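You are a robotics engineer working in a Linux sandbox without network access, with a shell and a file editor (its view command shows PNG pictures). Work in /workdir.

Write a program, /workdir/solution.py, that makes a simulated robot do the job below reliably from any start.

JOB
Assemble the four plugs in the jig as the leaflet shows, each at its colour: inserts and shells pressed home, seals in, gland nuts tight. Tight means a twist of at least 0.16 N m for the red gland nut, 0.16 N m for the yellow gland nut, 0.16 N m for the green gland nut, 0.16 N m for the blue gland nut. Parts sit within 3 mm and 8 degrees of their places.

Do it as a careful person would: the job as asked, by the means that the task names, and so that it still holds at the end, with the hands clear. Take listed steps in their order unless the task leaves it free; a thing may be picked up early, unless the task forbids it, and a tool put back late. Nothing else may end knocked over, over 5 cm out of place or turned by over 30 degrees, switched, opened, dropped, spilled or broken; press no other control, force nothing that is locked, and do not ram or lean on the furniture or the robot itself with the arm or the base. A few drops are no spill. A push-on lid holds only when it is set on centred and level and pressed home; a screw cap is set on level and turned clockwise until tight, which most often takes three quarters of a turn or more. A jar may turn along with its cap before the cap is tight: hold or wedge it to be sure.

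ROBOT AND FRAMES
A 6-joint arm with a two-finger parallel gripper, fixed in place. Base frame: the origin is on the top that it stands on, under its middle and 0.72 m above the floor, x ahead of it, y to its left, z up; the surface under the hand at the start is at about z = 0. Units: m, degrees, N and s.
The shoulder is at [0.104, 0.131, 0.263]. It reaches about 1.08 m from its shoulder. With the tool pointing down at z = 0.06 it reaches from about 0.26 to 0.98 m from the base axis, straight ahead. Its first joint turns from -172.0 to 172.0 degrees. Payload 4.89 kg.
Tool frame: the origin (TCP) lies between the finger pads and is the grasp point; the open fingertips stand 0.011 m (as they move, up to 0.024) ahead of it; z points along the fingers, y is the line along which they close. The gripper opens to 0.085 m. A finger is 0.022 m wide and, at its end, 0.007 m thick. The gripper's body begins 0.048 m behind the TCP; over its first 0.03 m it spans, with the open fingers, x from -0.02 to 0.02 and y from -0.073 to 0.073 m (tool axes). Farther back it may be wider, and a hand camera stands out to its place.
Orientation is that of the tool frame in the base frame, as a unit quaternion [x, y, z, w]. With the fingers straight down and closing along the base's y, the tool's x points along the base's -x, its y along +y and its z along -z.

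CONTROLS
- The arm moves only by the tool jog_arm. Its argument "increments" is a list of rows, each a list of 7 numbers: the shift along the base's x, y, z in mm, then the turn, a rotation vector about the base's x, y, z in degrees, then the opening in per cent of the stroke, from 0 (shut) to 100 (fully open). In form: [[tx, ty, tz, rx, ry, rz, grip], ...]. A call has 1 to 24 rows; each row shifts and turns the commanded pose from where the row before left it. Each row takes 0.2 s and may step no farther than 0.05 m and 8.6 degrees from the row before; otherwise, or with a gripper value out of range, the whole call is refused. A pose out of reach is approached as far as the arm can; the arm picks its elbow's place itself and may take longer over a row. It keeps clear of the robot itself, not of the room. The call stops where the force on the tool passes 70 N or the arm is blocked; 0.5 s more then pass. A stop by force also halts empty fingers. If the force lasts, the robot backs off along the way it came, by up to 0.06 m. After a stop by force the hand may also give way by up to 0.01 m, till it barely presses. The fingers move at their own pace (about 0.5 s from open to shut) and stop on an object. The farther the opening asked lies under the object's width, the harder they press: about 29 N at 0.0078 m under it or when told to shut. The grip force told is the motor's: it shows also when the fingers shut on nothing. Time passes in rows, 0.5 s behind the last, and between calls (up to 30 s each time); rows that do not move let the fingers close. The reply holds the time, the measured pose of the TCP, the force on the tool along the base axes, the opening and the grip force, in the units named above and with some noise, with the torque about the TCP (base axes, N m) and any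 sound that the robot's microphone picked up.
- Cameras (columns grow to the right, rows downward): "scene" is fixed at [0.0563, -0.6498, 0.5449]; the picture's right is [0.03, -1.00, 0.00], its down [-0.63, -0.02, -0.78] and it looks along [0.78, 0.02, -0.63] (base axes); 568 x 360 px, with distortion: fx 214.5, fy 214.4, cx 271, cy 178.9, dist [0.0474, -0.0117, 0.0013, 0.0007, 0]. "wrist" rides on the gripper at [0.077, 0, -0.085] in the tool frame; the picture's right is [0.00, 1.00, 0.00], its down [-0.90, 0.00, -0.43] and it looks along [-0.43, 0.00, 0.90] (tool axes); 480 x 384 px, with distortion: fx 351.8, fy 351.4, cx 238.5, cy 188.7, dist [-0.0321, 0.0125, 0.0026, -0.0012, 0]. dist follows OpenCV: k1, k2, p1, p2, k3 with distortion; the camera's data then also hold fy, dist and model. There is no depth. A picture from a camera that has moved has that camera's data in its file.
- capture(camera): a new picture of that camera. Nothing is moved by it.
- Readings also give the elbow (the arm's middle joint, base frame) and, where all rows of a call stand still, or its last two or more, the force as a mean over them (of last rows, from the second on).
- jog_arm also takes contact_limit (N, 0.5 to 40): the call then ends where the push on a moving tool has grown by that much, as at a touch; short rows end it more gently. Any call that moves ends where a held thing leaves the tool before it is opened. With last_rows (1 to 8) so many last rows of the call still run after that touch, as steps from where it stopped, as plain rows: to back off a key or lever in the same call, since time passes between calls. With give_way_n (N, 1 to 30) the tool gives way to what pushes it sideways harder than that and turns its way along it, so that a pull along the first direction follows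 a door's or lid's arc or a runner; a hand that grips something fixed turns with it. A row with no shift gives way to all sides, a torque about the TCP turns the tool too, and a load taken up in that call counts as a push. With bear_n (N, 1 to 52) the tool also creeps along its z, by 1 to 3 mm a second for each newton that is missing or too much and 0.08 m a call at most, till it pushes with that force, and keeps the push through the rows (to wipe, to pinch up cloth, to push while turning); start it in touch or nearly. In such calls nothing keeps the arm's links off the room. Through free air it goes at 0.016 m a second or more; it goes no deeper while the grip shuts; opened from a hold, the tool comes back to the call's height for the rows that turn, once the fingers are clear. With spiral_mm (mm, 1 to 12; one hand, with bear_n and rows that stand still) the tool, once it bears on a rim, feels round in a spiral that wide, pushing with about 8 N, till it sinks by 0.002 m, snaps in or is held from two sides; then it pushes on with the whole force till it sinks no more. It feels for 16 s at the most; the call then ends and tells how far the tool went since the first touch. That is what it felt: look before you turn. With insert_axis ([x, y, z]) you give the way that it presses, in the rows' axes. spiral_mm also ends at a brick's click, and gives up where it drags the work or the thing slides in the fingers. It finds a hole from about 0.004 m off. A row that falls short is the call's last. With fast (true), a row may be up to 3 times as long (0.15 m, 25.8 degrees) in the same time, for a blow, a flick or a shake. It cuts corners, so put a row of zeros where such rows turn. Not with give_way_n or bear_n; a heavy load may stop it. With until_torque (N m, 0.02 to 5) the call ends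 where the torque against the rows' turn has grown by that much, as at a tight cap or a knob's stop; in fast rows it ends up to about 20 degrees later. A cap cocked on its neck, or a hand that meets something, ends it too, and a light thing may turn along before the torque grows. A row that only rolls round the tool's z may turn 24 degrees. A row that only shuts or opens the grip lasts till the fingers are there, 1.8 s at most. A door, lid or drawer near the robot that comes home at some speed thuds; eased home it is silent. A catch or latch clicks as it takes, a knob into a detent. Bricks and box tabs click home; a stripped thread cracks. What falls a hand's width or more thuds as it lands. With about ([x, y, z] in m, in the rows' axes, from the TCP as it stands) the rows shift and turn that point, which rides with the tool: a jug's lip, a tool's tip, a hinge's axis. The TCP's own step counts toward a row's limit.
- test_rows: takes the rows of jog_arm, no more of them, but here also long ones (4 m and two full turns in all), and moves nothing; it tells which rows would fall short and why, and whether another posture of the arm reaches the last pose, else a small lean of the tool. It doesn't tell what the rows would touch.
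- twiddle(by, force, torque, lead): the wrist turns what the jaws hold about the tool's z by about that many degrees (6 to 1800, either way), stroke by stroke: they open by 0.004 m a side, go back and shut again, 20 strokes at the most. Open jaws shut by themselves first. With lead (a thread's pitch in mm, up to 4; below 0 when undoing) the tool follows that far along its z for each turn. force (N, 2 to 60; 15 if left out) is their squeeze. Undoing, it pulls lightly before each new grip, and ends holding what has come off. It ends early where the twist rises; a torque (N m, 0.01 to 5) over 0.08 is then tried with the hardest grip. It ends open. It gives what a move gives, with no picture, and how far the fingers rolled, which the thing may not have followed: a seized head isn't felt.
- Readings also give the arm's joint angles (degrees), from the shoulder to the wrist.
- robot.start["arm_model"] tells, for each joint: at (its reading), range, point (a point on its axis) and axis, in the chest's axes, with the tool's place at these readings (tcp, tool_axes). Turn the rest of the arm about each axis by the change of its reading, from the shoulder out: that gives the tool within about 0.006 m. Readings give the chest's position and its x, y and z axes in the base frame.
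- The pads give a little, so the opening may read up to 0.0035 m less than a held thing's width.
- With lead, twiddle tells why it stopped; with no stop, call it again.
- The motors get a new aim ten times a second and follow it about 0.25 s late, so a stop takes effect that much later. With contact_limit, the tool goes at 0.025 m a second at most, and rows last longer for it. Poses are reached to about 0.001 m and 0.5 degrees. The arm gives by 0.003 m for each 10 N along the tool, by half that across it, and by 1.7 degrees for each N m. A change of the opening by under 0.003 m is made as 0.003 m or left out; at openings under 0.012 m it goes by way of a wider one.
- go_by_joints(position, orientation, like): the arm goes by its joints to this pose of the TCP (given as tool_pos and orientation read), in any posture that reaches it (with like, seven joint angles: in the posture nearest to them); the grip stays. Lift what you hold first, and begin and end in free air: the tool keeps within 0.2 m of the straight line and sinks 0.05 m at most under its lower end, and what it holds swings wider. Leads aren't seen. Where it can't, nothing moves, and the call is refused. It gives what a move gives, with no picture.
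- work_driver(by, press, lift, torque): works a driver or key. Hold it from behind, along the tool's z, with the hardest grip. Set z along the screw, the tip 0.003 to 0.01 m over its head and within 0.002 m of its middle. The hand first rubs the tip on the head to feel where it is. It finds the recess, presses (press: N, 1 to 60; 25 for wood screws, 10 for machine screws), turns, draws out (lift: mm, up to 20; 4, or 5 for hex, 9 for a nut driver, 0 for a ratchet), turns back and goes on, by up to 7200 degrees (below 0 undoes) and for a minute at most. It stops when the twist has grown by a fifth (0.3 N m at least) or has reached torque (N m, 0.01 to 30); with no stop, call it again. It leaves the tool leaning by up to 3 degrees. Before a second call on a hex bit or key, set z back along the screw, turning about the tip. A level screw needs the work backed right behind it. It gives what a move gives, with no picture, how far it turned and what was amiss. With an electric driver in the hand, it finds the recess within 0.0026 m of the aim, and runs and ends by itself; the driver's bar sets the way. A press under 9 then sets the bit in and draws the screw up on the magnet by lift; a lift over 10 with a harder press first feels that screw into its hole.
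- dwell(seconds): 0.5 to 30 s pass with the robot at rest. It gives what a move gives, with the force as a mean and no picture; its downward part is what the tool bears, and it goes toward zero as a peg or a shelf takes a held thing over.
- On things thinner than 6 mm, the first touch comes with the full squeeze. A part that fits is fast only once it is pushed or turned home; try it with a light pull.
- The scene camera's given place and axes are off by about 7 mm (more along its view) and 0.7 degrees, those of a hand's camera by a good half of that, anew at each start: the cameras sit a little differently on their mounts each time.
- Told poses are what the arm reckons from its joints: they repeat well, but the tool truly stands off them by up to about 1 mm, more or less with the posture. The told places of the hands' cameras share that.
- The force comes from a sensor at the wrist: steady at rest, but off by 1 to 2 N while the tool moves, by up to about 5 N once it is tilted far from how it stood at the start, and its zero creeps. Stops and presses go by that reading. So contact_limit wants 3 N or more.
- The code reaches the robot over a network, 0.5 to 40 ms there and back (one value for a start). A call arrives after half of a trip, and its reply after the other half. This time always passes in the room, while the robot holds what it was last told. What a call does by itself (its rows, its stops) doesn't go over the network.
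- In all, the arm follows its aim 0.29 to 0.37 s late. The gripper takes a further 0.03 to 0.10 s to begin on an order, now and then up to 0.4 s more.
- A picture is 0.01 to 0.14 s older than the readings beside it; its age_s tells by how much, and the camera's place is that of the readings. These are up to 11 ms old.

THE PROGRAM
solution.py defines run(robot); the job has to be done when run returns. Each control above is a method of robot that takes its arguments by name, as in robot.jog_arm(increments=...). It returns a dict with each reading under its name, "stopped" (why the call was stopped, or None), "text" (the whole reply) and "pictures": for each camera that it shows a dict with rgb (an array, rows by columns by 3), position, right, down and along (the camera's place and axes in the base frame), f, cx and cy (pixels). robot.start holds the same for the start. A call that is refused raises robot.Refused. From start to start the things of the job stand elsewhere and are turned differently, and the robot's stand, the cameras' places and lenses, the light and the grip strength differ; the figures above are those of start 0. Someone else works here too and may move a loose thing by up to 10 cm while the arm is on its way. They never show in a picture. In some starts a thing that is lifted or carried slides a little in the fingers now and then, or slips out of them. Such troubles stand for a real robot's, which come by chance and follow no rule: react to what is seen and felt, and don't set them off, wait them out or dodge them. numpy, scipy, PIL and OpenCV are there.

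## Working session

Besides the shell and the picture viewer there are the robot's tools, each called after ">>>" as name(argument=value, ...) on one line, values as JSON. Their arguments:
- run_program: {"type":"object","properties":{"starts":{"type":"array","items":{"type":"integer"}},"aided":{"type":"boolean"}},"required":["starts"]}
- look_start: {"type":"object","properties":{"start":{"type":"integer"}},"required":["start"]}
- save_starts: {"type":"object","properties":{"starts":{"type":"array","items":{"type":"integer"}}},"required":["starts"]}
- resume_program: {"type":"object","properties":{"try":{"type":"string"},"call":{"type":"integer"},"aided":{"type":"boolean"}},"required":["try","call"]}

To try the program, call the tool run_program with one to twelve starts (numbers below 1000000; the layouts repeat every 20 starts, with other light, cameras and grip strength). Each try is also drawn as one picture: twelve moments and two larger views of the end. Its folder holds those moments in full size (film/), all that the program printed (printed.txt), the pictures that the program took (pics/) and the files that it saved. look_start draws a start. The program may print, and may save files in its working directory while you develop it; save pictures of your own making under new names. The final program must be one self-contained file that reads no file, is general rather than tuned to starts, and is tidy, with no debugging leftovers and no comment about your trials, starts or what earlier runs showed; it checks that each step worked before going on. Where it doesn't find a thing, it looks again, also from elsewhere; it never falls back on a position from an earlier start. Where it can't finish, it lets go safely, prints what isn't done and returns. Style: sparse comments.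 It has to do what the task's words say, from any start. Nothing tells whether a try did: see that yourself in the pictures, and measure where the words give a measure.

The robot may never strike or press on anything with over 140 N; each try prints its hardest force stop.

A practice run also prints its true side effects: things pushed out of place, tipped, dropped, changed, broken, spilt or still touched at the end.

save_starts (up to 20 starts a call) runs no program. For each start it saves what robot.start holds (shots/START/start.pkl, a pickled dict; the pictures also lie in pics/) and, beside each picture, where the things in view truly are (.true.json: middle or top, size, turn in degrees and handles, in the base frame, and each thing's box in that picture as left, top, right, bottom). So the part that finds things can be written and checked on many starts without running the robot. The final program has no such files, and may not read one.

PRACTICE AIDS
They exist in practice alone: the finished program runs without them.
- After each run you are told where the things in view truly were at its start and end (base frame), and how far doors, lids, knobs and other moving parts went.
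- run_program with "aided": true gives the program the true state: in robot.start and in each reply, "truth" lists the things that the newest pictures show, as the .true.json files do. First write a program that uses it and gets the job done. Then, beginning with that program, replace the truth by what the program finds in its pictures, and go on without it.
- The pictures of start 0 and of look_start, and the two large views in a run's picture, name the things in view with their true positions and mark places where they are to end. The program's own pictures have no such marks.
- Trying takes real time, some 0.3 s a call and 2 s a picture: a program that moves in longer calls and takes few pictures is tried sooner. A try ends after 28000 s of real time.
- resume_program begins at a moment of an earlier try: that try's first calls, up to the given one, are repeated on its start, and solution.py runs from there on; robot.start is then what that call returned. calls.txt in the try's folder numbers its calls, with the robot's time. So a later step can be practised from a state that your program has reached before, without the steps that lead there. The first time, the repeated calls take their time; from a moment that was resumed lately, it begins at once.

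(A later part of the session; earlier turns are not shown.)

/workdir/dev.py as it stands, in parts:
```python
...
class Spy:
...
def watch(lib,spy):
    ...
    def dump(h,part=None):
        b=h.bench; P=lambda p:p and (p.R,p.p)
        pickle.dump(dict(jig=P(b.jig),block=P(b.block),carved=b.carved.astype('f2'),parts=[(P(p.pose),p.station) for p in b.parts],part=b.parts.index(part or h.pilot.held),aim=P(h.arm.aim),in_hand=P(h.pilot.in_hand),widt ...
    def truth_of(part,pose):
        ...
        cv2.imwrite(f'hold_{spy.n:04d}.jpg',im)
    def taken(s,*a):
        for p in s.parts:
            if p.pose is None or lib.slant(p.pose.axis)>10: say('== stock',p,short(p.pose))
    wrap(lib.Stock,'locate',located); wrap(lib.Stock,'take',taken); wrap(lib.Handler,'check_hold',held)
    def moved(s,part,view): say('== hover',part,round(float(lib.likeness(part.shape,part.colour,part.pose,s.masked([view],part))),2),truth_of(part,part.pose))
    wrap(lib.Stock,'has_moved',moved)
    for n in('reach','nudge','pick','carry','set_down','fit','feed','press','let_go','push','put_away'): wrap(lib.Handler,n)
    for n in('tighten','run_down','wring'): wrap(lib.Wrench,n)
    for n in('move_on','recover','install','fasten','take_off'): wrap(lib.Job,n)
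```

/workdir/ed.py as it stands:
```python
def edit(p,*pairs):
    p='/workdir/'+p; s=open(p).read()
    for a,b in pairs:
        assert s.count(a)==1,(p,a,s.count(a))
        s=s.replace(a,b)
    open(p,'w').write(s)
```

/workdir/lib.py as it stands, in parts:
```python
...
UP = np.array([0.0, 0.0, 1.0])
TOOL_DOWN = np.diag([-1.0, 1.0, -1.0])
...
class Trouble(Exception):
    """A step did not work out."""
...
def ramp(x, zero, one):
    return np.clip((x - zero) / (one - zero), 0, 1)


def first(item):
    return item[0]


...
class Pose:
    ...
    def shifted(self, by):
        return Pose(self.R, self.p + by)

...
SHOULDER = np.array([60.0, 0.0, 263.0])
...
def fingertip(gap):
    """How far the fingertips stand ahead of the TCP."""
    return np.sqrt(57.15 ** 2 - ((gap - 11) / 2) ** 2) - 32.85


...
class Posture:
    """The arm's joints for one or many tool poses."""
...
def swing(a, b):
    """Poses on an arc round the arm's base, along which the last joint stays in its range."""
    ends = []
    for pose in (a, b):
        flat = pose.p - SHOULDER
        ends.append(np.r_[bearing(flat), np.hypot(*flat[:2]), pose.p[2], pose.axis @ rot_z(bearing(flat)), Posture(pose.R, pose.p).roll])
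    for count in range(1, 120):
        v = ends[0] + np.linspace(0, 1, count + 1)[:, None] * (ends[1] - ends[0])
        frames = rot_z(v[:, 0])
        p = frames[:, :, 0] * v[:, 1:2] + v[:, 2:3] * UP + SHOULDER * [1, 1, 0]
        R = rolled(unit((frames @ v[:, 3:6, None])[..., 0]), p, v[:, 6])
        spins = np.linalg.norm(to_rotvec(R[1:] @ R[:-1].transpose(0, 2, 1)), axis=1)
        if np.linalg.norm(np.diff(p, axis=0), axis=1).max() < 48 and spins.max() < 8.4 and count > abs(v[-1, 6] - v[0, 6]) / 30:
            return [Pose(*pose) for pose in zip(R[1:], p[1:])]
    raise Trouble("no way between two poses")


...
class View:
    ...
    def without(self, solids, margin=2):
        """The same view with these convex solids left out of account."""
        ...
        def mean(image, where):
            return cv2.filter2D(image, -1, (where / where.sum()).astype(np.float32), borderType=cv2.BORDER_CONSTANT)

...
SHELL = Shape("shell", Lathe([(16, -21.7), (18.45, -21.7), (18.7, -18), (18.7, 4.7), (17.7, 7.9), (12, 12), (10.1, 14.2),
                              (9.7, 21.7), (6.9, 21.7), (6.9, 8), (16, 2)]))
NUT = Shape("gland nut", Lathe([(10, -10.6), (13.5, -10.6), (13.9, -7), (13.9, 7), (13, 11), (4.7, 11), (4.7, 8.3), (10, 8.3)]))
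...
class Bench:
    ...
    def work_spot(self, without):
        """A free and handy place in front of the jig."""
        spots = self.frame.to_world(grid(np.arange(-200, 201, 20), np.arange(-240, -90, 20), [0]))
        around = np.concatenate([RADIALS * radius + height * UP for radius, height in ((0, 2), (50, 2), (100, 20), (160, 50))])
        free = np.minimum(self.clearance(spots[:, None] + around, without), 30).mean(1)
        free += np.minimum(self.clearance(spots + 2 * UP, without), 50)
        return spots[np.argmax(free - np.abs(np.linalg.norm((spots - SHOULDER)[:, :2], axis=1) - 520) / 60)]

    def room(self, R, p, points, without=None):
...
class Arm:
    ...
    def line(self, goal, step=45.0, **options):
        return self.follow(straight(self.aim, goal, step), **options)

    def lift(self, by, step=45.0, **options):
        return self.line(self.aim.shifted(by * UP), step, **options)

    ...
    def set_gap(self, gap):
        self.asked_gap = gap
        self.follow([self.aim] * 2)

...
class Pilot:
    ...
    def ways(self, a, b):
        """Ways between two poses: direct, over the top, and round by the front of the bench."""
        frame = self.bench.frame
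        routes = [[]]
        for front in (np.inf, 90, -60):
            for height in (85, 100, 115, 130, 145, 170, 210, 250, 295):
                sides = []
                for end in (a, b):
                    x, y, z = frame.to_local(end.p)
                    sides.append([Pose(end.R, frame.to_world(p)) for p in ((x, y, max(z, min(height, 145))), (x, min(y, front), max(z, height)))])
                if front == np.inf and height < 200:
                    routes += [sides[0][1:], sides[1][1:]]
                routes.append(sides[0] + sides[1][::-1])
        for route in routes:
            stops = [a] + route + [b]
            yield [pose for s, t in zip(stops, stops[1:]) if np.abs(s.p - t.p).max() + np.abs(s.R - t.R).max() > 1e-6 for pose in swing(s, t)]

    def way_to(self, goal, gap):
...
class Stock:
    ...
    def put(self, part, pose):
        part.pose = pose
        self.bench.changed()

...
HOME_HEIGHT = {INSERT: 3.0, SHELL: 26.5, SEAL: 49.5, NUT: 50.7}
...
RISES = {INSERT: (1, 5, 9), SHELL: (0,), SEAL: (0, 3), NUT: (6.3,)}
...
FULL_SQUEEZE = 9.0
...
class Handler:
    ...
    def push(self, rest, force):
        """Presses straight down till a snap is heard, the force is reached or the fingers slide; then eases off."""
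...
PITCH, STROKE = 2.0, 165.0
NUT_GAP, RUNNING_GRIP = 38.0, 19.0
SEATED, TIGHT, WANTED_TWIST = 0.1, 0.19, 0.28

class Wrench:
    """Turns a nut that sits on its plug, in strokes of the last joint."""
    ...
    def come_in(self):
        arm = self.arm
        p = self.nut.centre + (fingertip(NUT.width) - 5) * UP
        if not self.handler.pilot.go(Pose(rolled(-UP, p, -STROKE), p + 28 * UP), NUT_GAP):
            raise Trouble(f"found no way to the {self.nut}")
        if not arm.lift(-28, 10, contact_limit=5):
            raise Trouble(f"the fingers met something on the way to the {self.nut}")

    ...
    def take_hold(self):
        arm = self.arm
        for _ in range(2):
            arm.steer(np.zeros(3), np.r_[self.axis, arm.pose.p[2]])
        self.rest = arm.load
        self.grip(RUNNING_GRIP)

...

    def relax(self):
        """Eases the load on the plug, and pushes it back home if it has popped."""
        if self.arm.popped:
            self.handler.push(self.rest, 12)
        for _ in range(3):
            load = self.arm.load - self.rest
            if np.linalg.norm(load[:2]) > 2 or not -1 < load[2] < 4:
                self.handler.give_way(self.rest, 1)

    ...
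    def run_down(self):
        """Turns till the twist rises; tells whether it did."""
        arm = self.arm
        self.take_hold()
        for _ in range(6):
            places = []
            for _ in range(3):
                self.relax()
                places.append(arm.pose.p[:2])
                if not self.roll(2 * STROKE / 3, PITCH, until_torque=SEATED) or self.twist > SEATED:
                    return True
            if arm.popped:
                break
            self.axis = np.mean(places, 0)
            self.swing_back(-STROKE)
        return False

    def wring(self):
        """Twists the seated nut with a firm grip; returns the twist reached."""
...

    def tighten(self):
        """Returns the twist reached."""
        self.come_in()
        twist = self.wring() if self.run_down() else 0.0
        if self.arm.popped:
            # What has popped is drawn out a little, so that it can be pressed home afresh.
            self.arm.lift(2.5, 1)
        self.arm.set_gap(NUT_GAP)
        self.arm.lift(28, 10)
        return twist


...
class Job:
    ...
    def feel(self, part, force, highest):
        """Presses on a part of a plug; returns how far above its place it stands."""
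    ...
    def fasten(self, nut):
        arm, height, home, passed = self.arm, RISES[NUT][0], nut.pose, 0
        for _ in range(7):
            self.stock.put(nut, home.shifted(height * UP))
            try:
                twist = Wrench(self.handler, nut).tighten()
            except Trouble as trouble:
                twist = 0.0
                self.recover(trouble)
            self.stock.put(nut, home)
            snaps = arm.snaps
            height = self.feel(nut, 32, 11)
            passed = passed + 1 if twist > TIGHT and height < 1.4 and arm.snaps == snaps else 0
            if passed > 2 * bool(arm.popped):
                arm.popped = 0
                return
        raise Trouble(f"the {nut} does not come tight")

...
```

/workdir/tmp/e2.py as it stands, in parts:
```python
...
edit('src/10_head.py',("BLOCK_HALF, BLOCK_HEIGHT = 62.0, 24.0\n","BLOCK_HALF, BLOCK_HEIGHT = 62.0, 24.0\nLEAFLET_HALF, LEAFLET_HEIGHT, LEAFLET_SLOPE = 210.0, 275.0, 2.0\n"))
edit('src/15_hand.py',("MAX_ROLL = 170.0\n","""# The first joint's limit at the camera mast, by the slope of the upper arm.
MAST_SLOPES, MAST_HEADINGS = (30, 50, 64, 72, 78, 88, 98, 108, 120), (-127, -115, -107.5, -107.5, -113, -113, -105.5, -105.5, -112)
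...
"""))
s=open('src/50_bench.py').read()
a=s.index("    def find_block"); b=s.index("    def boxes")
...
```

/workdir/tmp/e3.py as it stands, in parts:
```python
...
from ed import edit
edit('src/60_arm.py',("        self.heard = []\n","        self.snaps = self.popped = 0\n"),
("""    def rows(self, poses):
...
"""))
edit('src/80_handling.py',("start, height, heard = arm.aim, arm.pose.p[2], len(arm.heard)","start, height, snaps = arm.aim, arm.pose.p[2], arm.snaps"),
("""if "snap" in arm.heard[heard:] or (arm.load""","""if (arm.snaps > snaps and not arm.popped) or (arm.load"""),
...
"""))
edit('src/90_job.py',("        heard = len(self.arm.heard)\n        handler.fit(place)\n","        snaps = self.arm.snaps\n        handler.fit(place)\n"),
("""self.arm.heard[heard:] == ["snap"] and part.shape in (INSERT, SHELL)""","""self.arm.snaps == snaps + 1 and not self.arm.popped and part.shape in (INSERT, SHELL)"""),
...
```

```bash
cd /workdir; cat src/20_view.py src/30_jig.py src/45_fit.py
```

```text
# ---------------------------------------------------------------- pictures

class View:
    """A picture, the place of its camera, and its colours measured against the bench top's."""

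    def __init__(self, picture, camera, bench_tint=None):
        self.camera = camera
        self.rgb = picture["rgb"].astype(np.float32)
        self.K = np.array([[picture["f"], 0, picture["cx"]], [0, picture.get("fy", picture["f"]), picture["cy"]], [0, 0, 1.0]])
        self.dist = np.array(picture.get("dist", np.zeros(5)), float)
        self.height, self.width = self.rgb.shape[:2]
        self.clear = np.ones((self.height, self.width), np.float32)
        logs = np.log(cv2.GaussianBlur(self.rgb, (0, 0), 0.7) + 6)
        tint = logs[..., [0, 2]] - logs[..., [1]]
        if bench_tint is None:
            green = -(tint[..., 0] + 0.35 * tint[..., 1])
            chosen = green > np.percentile(green, 80)
            bench_tint = np.append(np.median(tint[chosen], 0), np.median(logs[chosen, 1]))
        self.bench_tint = bench_tint
        self.u, self.v = (tint - bench_tint[:2]).astype(np.float32).transpose(2, 0, 1)
        self.light = (logs.max(2) - bench_tint[2]).astype(np.float32)
        self.tone = cv2.GaussianBlur(np.sqrt(self.rgb + 4), (0, 0), 0.5)
        self.maps = {}

    def shade(self, name):
        """How much each pixel looks like a colour, from 0 to 1."""
        if name not in self.maps:
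            u, v, light = self.u, self.v, self.light
            rule = {
                "red": lambda: ramp(u, 0.62, 0.85) * ramp(v + 0.25 * u, -0.25, -0.05),
                "yellow": lambda: ramp(v, -0.4, -0.65) * ramp(u, 0.05, 0.15) * ramp(u + 0.15 * v, 0.5, 0.4),
                "green": lambda: ramp(u, -0.17, -0.32) * ramp(v, 0.25, 0.1),
                "blue": lambda: ramp(v, 0.32, 0.52) * ramp(u, 0.1, 0.0),
                "black": lambda: (ramp(cv2.morphologyEx(light, cv2.MORPH_BLACKHAT, np.ones((65, 65))), 0.35, 0.6) * ramp(light, -0.4, -0.65)
                                  * ramp(np.abs(u - 0.1), 0.35, 0.25) * ramp(np.abs(v - 0.15), 0.45, 0.3)),
                "brown": lambda: ramp(u, 0.13, 0.25) * ramp(u, 0.9, 0.7) * ramp(v + 0.5 * u, -0.2, -0.05) * ramp(light, 0.6, 0.3),
                "bench": lambda: (ramp(np.abs(cv2.GaussianBlur(u + 0.3 * v, (0, 0), 1) + 0.04), 0.115, 0.085)
                                  * ramp(np.abs(v), 0.35, 0.25) * ramp(light, -1.2, -0.9) * (self.rgb.max(2) < 232)),
            }[name]
            self.maps[name] = rule().astype(np.float32)
        return self.maps[name]

    def project(self, points):
        q = self.camera.to_local(points)
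        depth = np.maximum(q[..., 2], 1.0)
        x, y = np.clip(q[..., 0] / depth, -1.7, 1.7), np.clip(q[..., 1] / depth, -1.7, 1.7)
        k1, k2, p1, p2, k3 = self.dist
        r = x * x + y * y
        g = 1 + r * (k1 + r * (k2 + r * k3))
        pixels = np.stack([x * g + 2 * p1 * x * y + p2 * (r + 2 * x * x), y * g + p1 * (r + 2 * y * y) + 2 * p2 * x * y], -1)
        return np.where(q[..., 2:] > 1.0, pixels * self.K.diagonal()[:2] + self.K[:2, 2], -1000.0)

    def scale(self, point):
        """Pixels to the mm at a point."""
        return self.K[0, 0] / np.linalg.norm(point - self.camera.p)

    def rays(self, pixels):
        flat = cv2.undistortPoints(np.asarray(pixels, float).reshape(-1, 1, 2), self.K, self.dist).reshape(-1, 2)
        return unit(np.c_[flat, np.ones(len(flat))] @ self.camera.R.T).reshape(np.shape(pixels)[:-1] + (3,))

    def on_level(self, pixels, z):
        rays = self.rays(pixels)
        return self.camera.p + rays * (z - self.camera.p[2]) / np.minimum(rays[..., 2:], -1e-3)

    def at(self, image, points):
        """The image's values where these points show; zero outside the picture."""
        return sample(image, self.project(points))

    def without(self, solids, margin=2):
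        """The same view with these convex solids left out of account."""
        view = copy.copy(self)
        hidden = np.zeros(self.clear.shape, np.uint8)
        for points in solids:
            pixels = self.project(points)
            if (pixels > -1000).all():
                cv2.fillConvexPoly(hidden, cv2.convexHull(pixels.clip(-2000, 2000).round().astype(np.int32)), 1)
        view.clear = self.clear * (1 - cv2.dilate(hidden, np.ones((2 * margin + 1,) * 2)))
        return view


def sample(image, pixels):
    flat = pixels.reshape(-1, 2).astype(np.float32)
    padded = np.resize(flat, (len(flat) // 1024 + 1, 1024, 2))
    values = cv2.remap(image, padded, None, cv2.INTER_LINEAR)
    return values.reshape((-1,) + image.shape[2:])[:len(flat)].reshape(pixels.shape[:-1] + image.shape[2:])


def told_camera(picture):
    u, _, v = np.linalg.svd(np.array([picture["right"], picture["down"], picture["along"]], float).T)
    return Pose(u @ v, 1000 * np.array(picture["position"]))


def level_grid(centre, half, step, z):
    """Points of a level rectangle, indexed [x, y]."""
    xs, ys = (np.arange(-(h // step), h // step + 1) * step + c for c, h in zip(centre[:2], half))
    return grid(xs, ys, [z]).reshape(len(xs), len(ys), 3)


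# ---------------------------------------------------------------- the jig

def spot_jig(view, centre, half, step):
    """Places where a picture shows a brown bar with coloured patches on the bench, best first."""
    cells = level_grid(centre, (half, half), step, JIG_HEIGHT)
    brown, bench = view.at(view.shade("brown"), cells), view.at(view.shade("bench"), cells)
    brown *= view.at(view.clear, cells)
    patches = view.at(np.max([view.shade(c) for c in COLOURS], 0), cells)
    around = level_grid((0, 0), (200, 200), step, 0)
    best, best_yaw = np.full(brown.shape, -1.0), np.zeros(brown.shape)
    for yaw in np.arange(0, 360, 3.0):
        x, y = (around @ rot_z(yaw)).transpose(2, 0, 1)[:2]
        outside = np.maximum(np.abs(x) - JIG_HALF[0], np.abs(y) - JIG_HALF[1])
        patch = (np.abs(y - PATCH_Y) < PATCH_HALF[1]) & (np.abs(x[..., None] - STATIONS).min(-1) < PATCH_HALF[0])
        top, ring = (outside < 0) & ~patch, (outside > 4) & (outside < 40)

        def mean(image, where):
            return cv2.filter2D(image, -1, (where / where.sum()).astype(np.float32), borderType=cv2.BORDER_CONSTANT)

        score = mean(brown, top) * np.sqrt(np.maximum(mean(bench, ring), 0)) * (0.7 + 0.5 * mean(patches, patch))
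        best_yaw[score > best] = yaw
        best = np.maximum(best, score)
    peaks = np.argwhere((best == ndimage.maximum_filter(best, int(200 / step))) & (best > 0.15))
    found = [(best[i, j], Pose(rot_z(best_yaw[i, j]), cells[i, j])) for i, j in peaks]
    return sorted(found, key=lambda item: -item[0])


HOLES = np.array([(x + side * PIN_X, 0, 0) for x in STATIONS for side in (-1, 1)])
PATCHES = np.array([(x, PATCH_Y, 0) for x in STATIONS])


def jig_marks(view, jig):
    """The pixels of the jig's holes and colour patches, as (index into HOLES + PATCHES, pixel)."""
    red = view.rgb[..., 0] + 4
    dark = ramp(cv2.GaussianBlur(red, (0, 0), 0.8) / cv2.medianBlur(red.clip(0, 255).astype(np.uint8), 19), 0.85, 0.55)
    dark = (dark * view.clear).astype(np.float32)
    shifts = grid(np.arange(-14, 15), np.arange(-14, 15), [0])
    tries = [(view.at(dark, jig.to_world(HOLES @ rot_z(yaw).T + shifts[:, None])).sum(1), yaw) for yaw in np.arange(-4, 4.1, 0.5)]
    score, yaw = max(tries, key=lambda item: item[0].max())
    if score.max() < 3:
        return []
    jig = jig @ Pose(rot_z(yaw), shifts[score.argmax()])
    marks = []
    for index, mark in enumerate(np.r_[HOLES, PATCHES]):
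        is_hole = index < len(HOLES)
        around = level_grid((0, 0), (5.5, 5.5) if is_hole else (22, 8), 0.25, 0)
        for _ in range(4):
            cells = jig.to_world(mark + around)
            if view.at(view.clear, cells).min() < 0.99:
                break
            colours = view.at(view.rgb, cells)
            if is_hole:
                radius = np.linalg.norm(around, axis=-1)
                weight = ramp(colours[..., 0] / max(np.median(colours[radius > 4, 0]), 1), 0.85, 0.6) * (radius < 4.5)
            else:
                board = np.median(np.r_[colours[:8, 20:], colours[-8:, 20:]], (0, 1))
                paint = np.median(colours[50:-50, 24:-24], (0, 1)) - board
                weight = ramp((colours - board) @ paint / max(paint @ paint, 100), 0.3, 0.7) * (around[..., 1] > -6.5)
            area = weight.sum() / 16
            if not (8 < area < 40 if is_hole else 300 < area < 450):
                break
            mark = mark + (weight[..., None] * around).sum((0, 1)) / weight.sum()
        else:
            marks.append((index, view.project(jig.to_world(mark))))
    return marks


def calibrate(views, jig, mount):
    """The jig's pose and the camera's true mount that together explain the marks in all views."""
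    marks = [jig_marks(view, jig) for view in views]
    if sum(len(found) >= 6 for found in marks) < 4:
        raise Trouble("the jig's holes were not seen from enough sides")

    def unpack(x):
        return jig @ Pose(rot_z(x[3]), x[:3]), mount @ Pose(from_rotvec(x[7:10]), x[4:7])

    def misfit(x):
        new_jig, new_mount = unpack(x)
        places = new_jig.to_world(np.r_[HOLES, PATCHES + [0, x[10], 0]])
        errors = [[(new_jig.p[2] - JIG_HEIGHT) / 3], x[4:7] / 30, x[7:10] / 3, [x[10] / 3]]
        for view, found in zip(views, marks):
            view.camera = view.tool @ new_mount
            errors += [view.project(places[index]) - pixel for index, pixel in found]
        return np.concatenate(errors)

    result = least_squares(misfit, np.zeros(11), loss="soft_l1", f_scale=0.3)
    if np.median(np.abs(misfit(result.x))) > 0.6:
        raise Trouble("the views of the jig do not agree")
    return unpack(result.x)


def station_colours(views, jig):
    spots = jig.to_world(PATCHES[:, None] + grid(np.arange(-12, 13, 4), [-2, 0, 2], [0]))
    votes = sum(np.array([view.at(view.shade(colour) * view.clear, spots).mean(1) for colour in COLOURS]) for view in views)
    order = max(itertools.permutations(range(4)), key=lambda p: votes[range(4), p].sum())
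    return dict(zip(COLOURS, order))


# ---------------------------------------------------------------- finding parts in pictures

def edge_pixels(shape, pose, view, solids=None):
    """The shape's visible edge points, their pixels and their normals in the picture."""
    points, directions = shape.edges(pose.to_local(view.camera.p), solids)
    pixels = view.project(pose.to_world(points))
    along = view.project(pose.to_world(points + directions)) - pixels
    keep = (sample(view.clear, pixels) > 0.99) & (np.linalg.norm(along, axis=1) > 0.3 * view.scale(pose.p))
    return points[keep], pixels[keep], unit(along[keep])[:, ::-1] * [1, -1]


def edge_profiles(view, pixels, normals, reach):
    """Offsets along the normals, and the contrast there."""
    offsets = np.arange(-np.ceil(2 * reach) - 1, np.ceil(2 * reach) + 2) / 2
    spots = pixels[:, None] + normals[:, None] * offsets[:, None]
    tones = sum(sample(view.tone, spots + normals[:, None, ::-1] * [side, -side]) for side in (-1, 0, 1)) / 3
    return offsets[1:-1], np.linalg.norm(tones[:, 2:] - tones[:, :-2], axis=-1)


def edge_support(shape, pose, views, solids=None):
    """The share of the shape's edges that the pictures bear out."""
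    found = []
    for view in views:
        offsets, contrast = edge_profiles(view, *edge_pixels(shape, pose, view, solids)[1:], 2.5)
        near = contrast[:, np.abs(offsets) <= 0.5].max(1, initial=0)
        found.append(ramp(near, 0.15, 0.7) * ramp(near / (contrast.max(1, initial=0) + 1e-6), 0.5, 0.9))
    return np.concatenate(found).sum() / (sum(map(len, found)) + 10)


def fit_edges(shape, pose, views, freedom, axes=None, reach=2.5, solids=None):
    """Moves the shape onto the pictures' edges. Freedom is how far it may shift (mm) and turn (degrees) in these axes."""
    axes = np.eye(3) if axes is None else axes
    start, x, freedom = pose, np.zeros(6), np.maximum(np.array(freedom, float), 1e-3)

    def moved(x):
        return Pose(from_rotvec(axes @ x[3:]) @ start.R, start.p + axes @ x[:3])

    for spread_mm in np.geomspace(reach, 0.2, 9):
        pose, nudged = moved(x), [moved(x + 0.1 * step) for step in np.eye(6)]
        normal_matrix, pull = np.diag(freedom ** -2), -x * freedom ** -2
        for view in views:
            width = max(spread_mm * view.scale(pose.p), 0.6)
            points, pixels, normals = edge_pixels(shape, pose, view, solids)
            offsets, contrast = edge_profiles(view, pixels, normals, 2.5 * width + 0.5)
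            left, middle, right = contrast[:, :-2], contrast[:, 1:-1], contrast[:, 2:]
            peak = (middle >= left) & (middle > right)
            where = offsets[1:-1] + 0.25 * (left - right) / np.where(peak, left - 2 * middle + right, -1e9)
            chance = peak * ramp(middle, 0.15, 1.5) * np.exp(-0.5 * (where / width) ** 2)
            errors = (chance * where).sum(1) / (chance.sum(1) + 1e-9)
            weights = chance.sum(1) / (chance.sum(1) + 0.25) / (3 * width) ** 2
            slopes = np.array([((view.project(other.to_world(points)) - pixels) * normals).sum(1) / 0.1 for other in nudged])
            normal_matrix += (slopes * weights) @ slopes.T
            pull += (slopes * weights) @ errors
        x = x + np.linalg.solve(normal_matrix, pull)
    return moved(x)


def slide(shape, colour, pose, views, shifts):
    """The pose after the shift at which the body's edges lie best on the rim of something of this colour."""
    score = 0
    for view in views:
        _, pixels, normals = edge_pixels(shape, pose, view, [shape.body])
        moves = (view.project(pose.p + shifts) - view.project(pose.p))[:, None]
        step = normals * max(0.7, 0.6 * view.scale(pose.p))
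        contrast = np.linalg.norm(sample(view.tone, pixels + moves + step) - sample(view.tone, pixels + moves - step), axis=-1)
        inward = unit(view.project(pose.to_world(shape.middle)) - pixels) * 1.5 * view.scale(pose.p)
        tinted = sample(view.shade(colour), pixels + moves + inward)
        score += (ramp(contrast, 0.2, 1.5) * (0.4 + tinted)).sum(1) / (len(pixels) + 10)
    return pose.shifted(shifts[np.argmax(score)])


class Blot:
    """The patch of one colour that a view shows round a point."""

    def __init__(self, view, colour, point, radius):
        self.view = view
        scale = view.scale(point)
        self.zoom = min(1.0, 28 / (radius * scale))
        half = int(1.3 * radius * scale * self.zoom) + 3
        self.corner = view.project(point) - half / self.zoom
        pixels = self.corner + grid(*2 * [np.arange(2 * half + 1)]).reshape(2 * half + 1, -1, 2)[..., ::-1] / self.zoom
        others = np.max([sample(view.shade(other), pixels) for other in COLOURS if other != colour], 0)
        clear = sample(view.clear, pixels) > 0.5
        mask = (sample(view.shade(colour), pixels) > 0.5) & clear
        labels = ndimage.label(ndimage.binary_fill_holes(ndimage.binary_closing(mask, iterations=1)))[0]
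        distance = np.linalg.norm(pixels - view.project(point), axis=-1) / (radius * scale)
        counts = np.bincount(labels[distance < 0.6], minlength=2)[1:]
        self.mask = np.isin(labels, 1 + np.flatnonzero(counts > 0.2 * counts.max())) & (distance < 1.3)
        self.counts = clear & ((others < 0.5) | self.mask)
        self.whole = clear[distance < 0.9].mean()
        self.centre = pixels[self.mask].mean(0) if self.mask.any() else view.project(point)

    def draw(self, pose, pieces, grow):
        drawn = np.zeros(self.mask.shape, np.uint8)
        for piece in pieces:
            outline = (self.view.project(pose.to_world(piece)) - self.corner) * self.zoom
            outline += grow * unit(outline - outline.mean(0))
            cv2.fillConvexPoly(drawn, cv2.convexHull((outline * 16).round().astype(np.int32)), 1, shift=4)
        return drawn > 0

    def overlap(self, shape, pose, with_metal=False):
        counts = self.counts
        if with_metal:
            counts = counts & ~self.draw(pose, shape.pieces[len(shape.body.pieces):], 0.5)
        drawn = self.draw(pose, shape.body.pieces, -0.5)
        return (drawn & self.mask & counts).sum() / max(((drawn | self.mask) & counts).sum(), 1)


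def crossing(views, pixels, near):
    """The point where the pixels' rays meet."""
    matrix, vector = 0.003 * np.eye(3), 0.003 * near
    for view, pixel in zip(views, pixels):
        ray = view.rays(pixel)
        across = np.eye(3) - np.outer(ray, ray)
        matrix, vector = matrix + across, vector + across @ view.camera.p
    return np.linalg.solve(matrix, vector)


def sightings(views, colours, cells):
    """For each colour, the cells on which the views agree that something of that colour stands there."""
    seen, votes = np.zeros(cells.shape[:-1]), {colour: np.zeros(cells.shape[:-1]) for colour in colours}
    for view in views:
        pixels = view.project(cells)
        weight = sample(view.clear, pixels) * ramp(np.linalg.norm(cells - view.camera.p, axis=-1), 750, 450)
        seen += weight
        for colour in colours:
            votes[colour] += weight * sample(view.shade(colour), pixels)
    found = {}
    for colour in colours:
        blur = 0.8 if colour == "black" else 1.8
        share = ndimage.gaussian_filter(votes[colour] / np.maximum(seen, 1.3), (0, blur, blur))
        peaks = (share == ndimage.maximum_filter(share, (5, 5 * blur + 1, 5 * blur + 1))) & (share > 0.3)
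        found[colour] = cells[peaks][np.argsort(-share[peaks])]
    return found


def best_views(views, point, radius, count=4):
    """Near views that show the point whole, from different sides."""
    rim = point + radius * np.r_[np.eye(3), -np.eye(3)]
    left = [view for view in views if view.at(view.clear, rim).mean() > 0.6]
    chosen = []
    while left and len(chosen) < count:
        def cost(view):
            sight = view.camera.p - point
            alike = max((unit(sight) @ unit(other.camera.p - point) for other in chosen), default=0)
            return np.linalg.norm(sight) * (2 - view.at(view.clear, rim).min() + ramp(alike, 0.85, 1))
        chosen.append(min(left, key=cost))
        left.remove(chosen[-1])
    return chosen


SURE, LIKELY = 0.8, 0.66
TILTS = np.array([rot_z(heading) @ rot_y(tilt) for tilt in (0, 49, 78, 106, 142, 180) for heading in np.arange(0, 360 if tilt % 180 else 1, 24)])


def rest_gap(shape, pose):
    """How far a pose is from resting on the bench, the block or the jig."""
    low = pose.to_world(shape.hull)[:, 2].min()
    if shape is INSERT and -1 < low < 25 and slant(pose.axis) < 60:
        return 0.0
    return max(min(abs(low), abs(low - 25)) - 1.5, 0.0)


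def blots_of(colour, point, radius, views):
    for _ in range(3):
        blots = [Blot(view, colour, point, max(radius, 12)) for view in views]
        whole = [blot for blot in blots if blot.whole > 0.97 and blot.mask.any()] or blots
        point = crossing([blot.view for blot in whole], [blot.centre for blot in whole], point)
    return point, blots


def likeness(shape, colour, pose, views):
    """How well the pictures show this part in this pose, up to 1."""
    blots = [Blot(view, colour, pose.to_world(shape.middle), max(shape.radius, 12)) for view in views]
    overlaps = [blot.overlap(shape, pose, with_metal=True) for blot in blots]
    return 0.25 * (np.mean(overlaps) + max(overlaps)) + 0.5 * edge_support(shape, pose, views)


def polish(shape, pose, views, tilt):
    pose = fit_edges(shape, pose, views, [4, 4, 4, tilt, tilt, 0], pose.R, 1.5, [shape.body])
    return fit_edges(shape, settle_spin(shape, pose, views), views, [3, 3, 3, 5, 5, 10 * (shape is INSERT)], pose.R, 1.2)


def recognise(shape, colour, point, views, upright_only=False):
    """The pose in which the shape best explains what is seen near a point, and how well (up to 1)."""
    views = best_views(views, point, shape.radius)
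    if len(views) < 2:
        return 0.0, None

    def judged(pose):
        return likeness(shape, colour, pose, views) - 0.02 * min(rest_gap(shape, pose), 8) + 0.015 * (slant(pose.axis) < 12), pose

    span = np.arange(-8, 8.1, 1.0)
    standing = Pose(np.eye(3), [*point[:2], shape.half_height])
    results = [judged(polish(shape, slide(shape, colour, standing, views, grid(span, span, [0, 5] if shape is INSERT else [0])), views, 4))]
    if results[0][0] > SURE or upright_only:
        return results[0]
    point, blots = blots_of(colour, point, shape.radius, views)

    def overlap(pose):
        return np.mean([blot.overlap(shape, pose) for blot in blots])

    guesses = [Pose(R, point - R @ shape.middle) for R in TILTS]
    scores = np.array([overlap(pose) - 0.005 * min(rest_gap(shape, pose), 8) for pose in guesses])
    tried = []
    for i in np.argsort(-scores):
        if scores[i] < max(0.45, scores.max() - 0.15) or len(tried) == 5 or max(results, key=first)[0] > SURE:
            break
        if all(guesses[i].axis @ axis < 0.85 for axis in tried):
            tried.append(guesses[i].axis)
            results.append(judged(polish(shape, climb(overlap, guesses[i], shape.middle, tilting=i > 0), views, 15 if i else 4)))
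    return max(results, key=first)


def climb(score, pose, pivot, tilting):
    best = score(pose)
    for size in (2.0, 1.0, 1.0):
        for step in np.r_[np.eye(5), -np.eye(5)] * size:
            if tilting or not step[3:].any():
                R = pose.R @ from_rotvec(4 * np.append(step[3:], 0))
                other = Pose(R, pose.p + (pose.R - R) @ pivot + step[:3])
                value = score(other)
                if value > best:
                    best, pose = value, other
    return pose


def settle_spin(shape, pose, views):
    """Turns an insert about its axis till its pins and terminals match."""
    if shape is not INSERT:
        return pose
    options = [Pose(pose.R @ rot_z(spin), pose.p) for spin in np.arange(0, 180, 7.5)]
    return max(options, key=lambda option: edge_support(INSERT, option, views, INSERT.solids[1:]))
```

```bash
cd /workdir; cp solution.py tmp/exp026.py; cat > tmp/e1.py <<'EOF'
from ed import edit
edit('src/60_arm.py',
("""            yield [pose for s, t in zip(stops, stops[1:]) if np.abs(s.p - t.p).max() + np.abs(s.R - t.R).max() > 1e-6 for pose in swing(s, t)]
""","""            legs = [swing(s, t) for s, t in zip(stops, stops[1:]) if np.abs(s.p - t.p).max() + np.abs(s.R - t.R).max() > 1e-6]
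            if all(legs):
                yield sum(legs, [])
"""))
edit('src/15_hand.py',
('''    """Poses on an arc round the arm's base, along which the last joint stays in its range."""''',
 '''    """Poses on an arc round the arm's base, along which the last joint stays in its range; none where it would have to jump."""'''),
("""    raise Trouble("no way between two poses")
""","""    return []
"""))
edit('src/50_bench.py',
("""        return spots[np.argmax(free - np.abs(np.linalg.norm((spots - SHOULDER)[:, :2], axis=1) - 520) / 60)]
""","""        free -= 30 * ramp(Posture(TOOL_DOWN, spots).heading, -88, -103) + np.abs(np.linalg.norm((spots - SHOULDER)[:, :2], axis=1) - 520) / 60
        for earlier in without.rests[:-1]:
            free -= 12 * ramp(np.linalg.norm((spots - earlier.p)[:, :2], axis=1), 120, 0)
        return spots[np.argmax(free)]
"""))
edit('src/80_handling.py',
("""NUT_GAP, RUNNING_GRIP = 38.0, 19.0
""","""NUT_GAP, SHELL_GAP, RUNNING_GRIP = 38.0, 48.0, 19.0
"""),
('''    def relax(self):
        """Eases the load on the plug, and pushes it back home if it has popped."""
        if self.arm.popped:
            self.handler.push(self.rest, 12)
        for _ in range(3):
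''','''    def reseat(self):
        """Takes the plug by its shell and pushes it back home."""
        arm, back = self.arm, self.arm.aim
        arm.set_gap(SHELL_GAP)
        level = self.handler.bench.jig.p[2] + HOME_HEIGHT[SHELL] - 8 + fingertip(SHELL.width)
        if arm.line(Pose(back.R, np.r_[back.p[:2], level]), 10, contact_limit=5):
            rest = arm.load
            arm.set_gap(SHELL.width - FULL_SQUEEZE)
            self.handler.push(rest, 26)
            arm.popped = 0
            arm.set_gap(SHELL_GAP)
        arm.line(back, 10)

    def relax(self):
        """Eases the load on the plug, and sees to it if it has popped."""
        if self.arm.popped:
            self.reseat()
            self.take_hold()
        for _ in range(3):
'''),
("""            if arm.popped:
                break
            self.axis = np.mean(places, 0)
""","""            self.axis = np.mean(places, 0)
"""),
('''    def tighten(self):
        """Returns the twist reached."""
        self.come_in()
        twist = self.wring() if self.run_down() else 0.0
        if self.arm.popped:
            # What has popped is drawn out a little, so that it can be pressed home afresh.
            self.arm.lift(2.5, 1)
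''','''    def tighten(self, in_doubt):
        """Returns the twist reached. Where it is in doubt that the shell is home, that is seen to first."""
        self.come_in()
        if in_doubt or self.arm.popped:
            self.reseat()
        twist = self.wring() if self.run_down() else 0.0
'''))
edit('src/90_job.py',
("""        arm, height, home, passed = self.arm, RISES[NUT][0], nut.pose, 0
        for _ in range(7):
            self.stock.put(nut, home.shifted(height * UP))
            try:
                twist = Wrench(self.handler, nut).tighten()
""","""        arm, height, home = self.arm, RISES[NUT][0], nut.pose
        for attempt in range(5):
            self.stock.put(nut, home.shifted(height * UP))
            try:
                twist = Wrench(self.handler, nut).tighten(in_doubt=attempt > 0 and (twist <= TIGHT or height >= 1.4))
"""),
("""            height = self.feel(nut, 32, 11)
            passed = passed + 1 if twist > TIGHT and height < 1.4 and arm.snaps == snaps else 0
            if passed > 2 * bool(arm.popped):
                arm.popped = 0
                return
""","""            height = self.feel(nut, 32 if twist > TIGHT else 8, 11)
            if twist > TIGHT and height < 1.4 and arm.snaps == snaps and not arm.popped:
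                return
"""))
edit('src/90_job.py',
("""        arm, height, home = self.arm, RISES[NUT][0], nut.pose
        for attempt in range(5):
""","""        arm, height, home, in_doubt = self.arm, RISES[NUT][0], nut.pose, False
        for _ in range(5):
"""),
("tighten(in_doubt=attempt > 0 and (twist <= TIGHT or height >= 1.4))","tighten(in_doubt)"),
("""            if twist > TIGHT and height < 1.4 and arm.snaps == snaps and not arm.popped:
""","""            in_doubt = twist <= TIGHT or height > 1.4
            if not in_doubt and arm.snaps == snaps and not arm.popped:
"""))
edit('dev.py',("for n in('tighten','run_down','wring')","for n in('tighten','run_down','wring','reseat')"),
("pickle.dump(dict(jig=P(b.jig),block=P(b.block),","pickle.dump(dict(leaflet=P(b.leaflet),leaflet_half=b.leaflet_half,jig=P(b.jig),block=P(b.block),"))
EOF
PYTHONPATH=. python3 tmp/e1.py && ./build.sh; grep -n "== leaflet" runs/020_start{16,13,8}/log.txt; grep -n "dumped" runs/020_start{16,13,8}/log.txt | head -30; python3 - <<'EOF'
import sys; sys.path.insert(0,'/workdir')
from lib import *
print(Posture(TOOL_DOWN,np.array([[40,-510,0.],[200,-450,0]])).heading)
EOF
```

```text
runs/020_start16/log.txt:37:== leaflet [ 40. 215.   0.] 210.0
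runs/020_start13/log.txt:37:== leaflet [ 10. 215.   0.] 210.0
runs/020_start8/log.txt:46:== leaflet [ -5. 205.   0.] 210.0
runs/020_start16/log.txt:898:== dumped 625
runs/020_start16/log.txt:937:== dumped 646
runs/020_start16/log.txt:1290:== dumped 903
runs/020_start16/log.txt:1329:== dumped 924
runs/020_start16/log.txt:1368:== dumped 945
runs/020_start16/log.txt:1407:== dumped 966
runs/020_start16/log.txt:1446:== dumped 987
runs/020_start13/log.txt:369:== dumped 266
runs/020_start8/log.txt:170:== dumped 184
runs/020_start8/log.txt:367:== dumped 320
runs/020_start8/log.txt:388:== dumped 334
runs/020_start8/log.txt:426:== dumped 357
[-107.35046112  -89.11084303]
```

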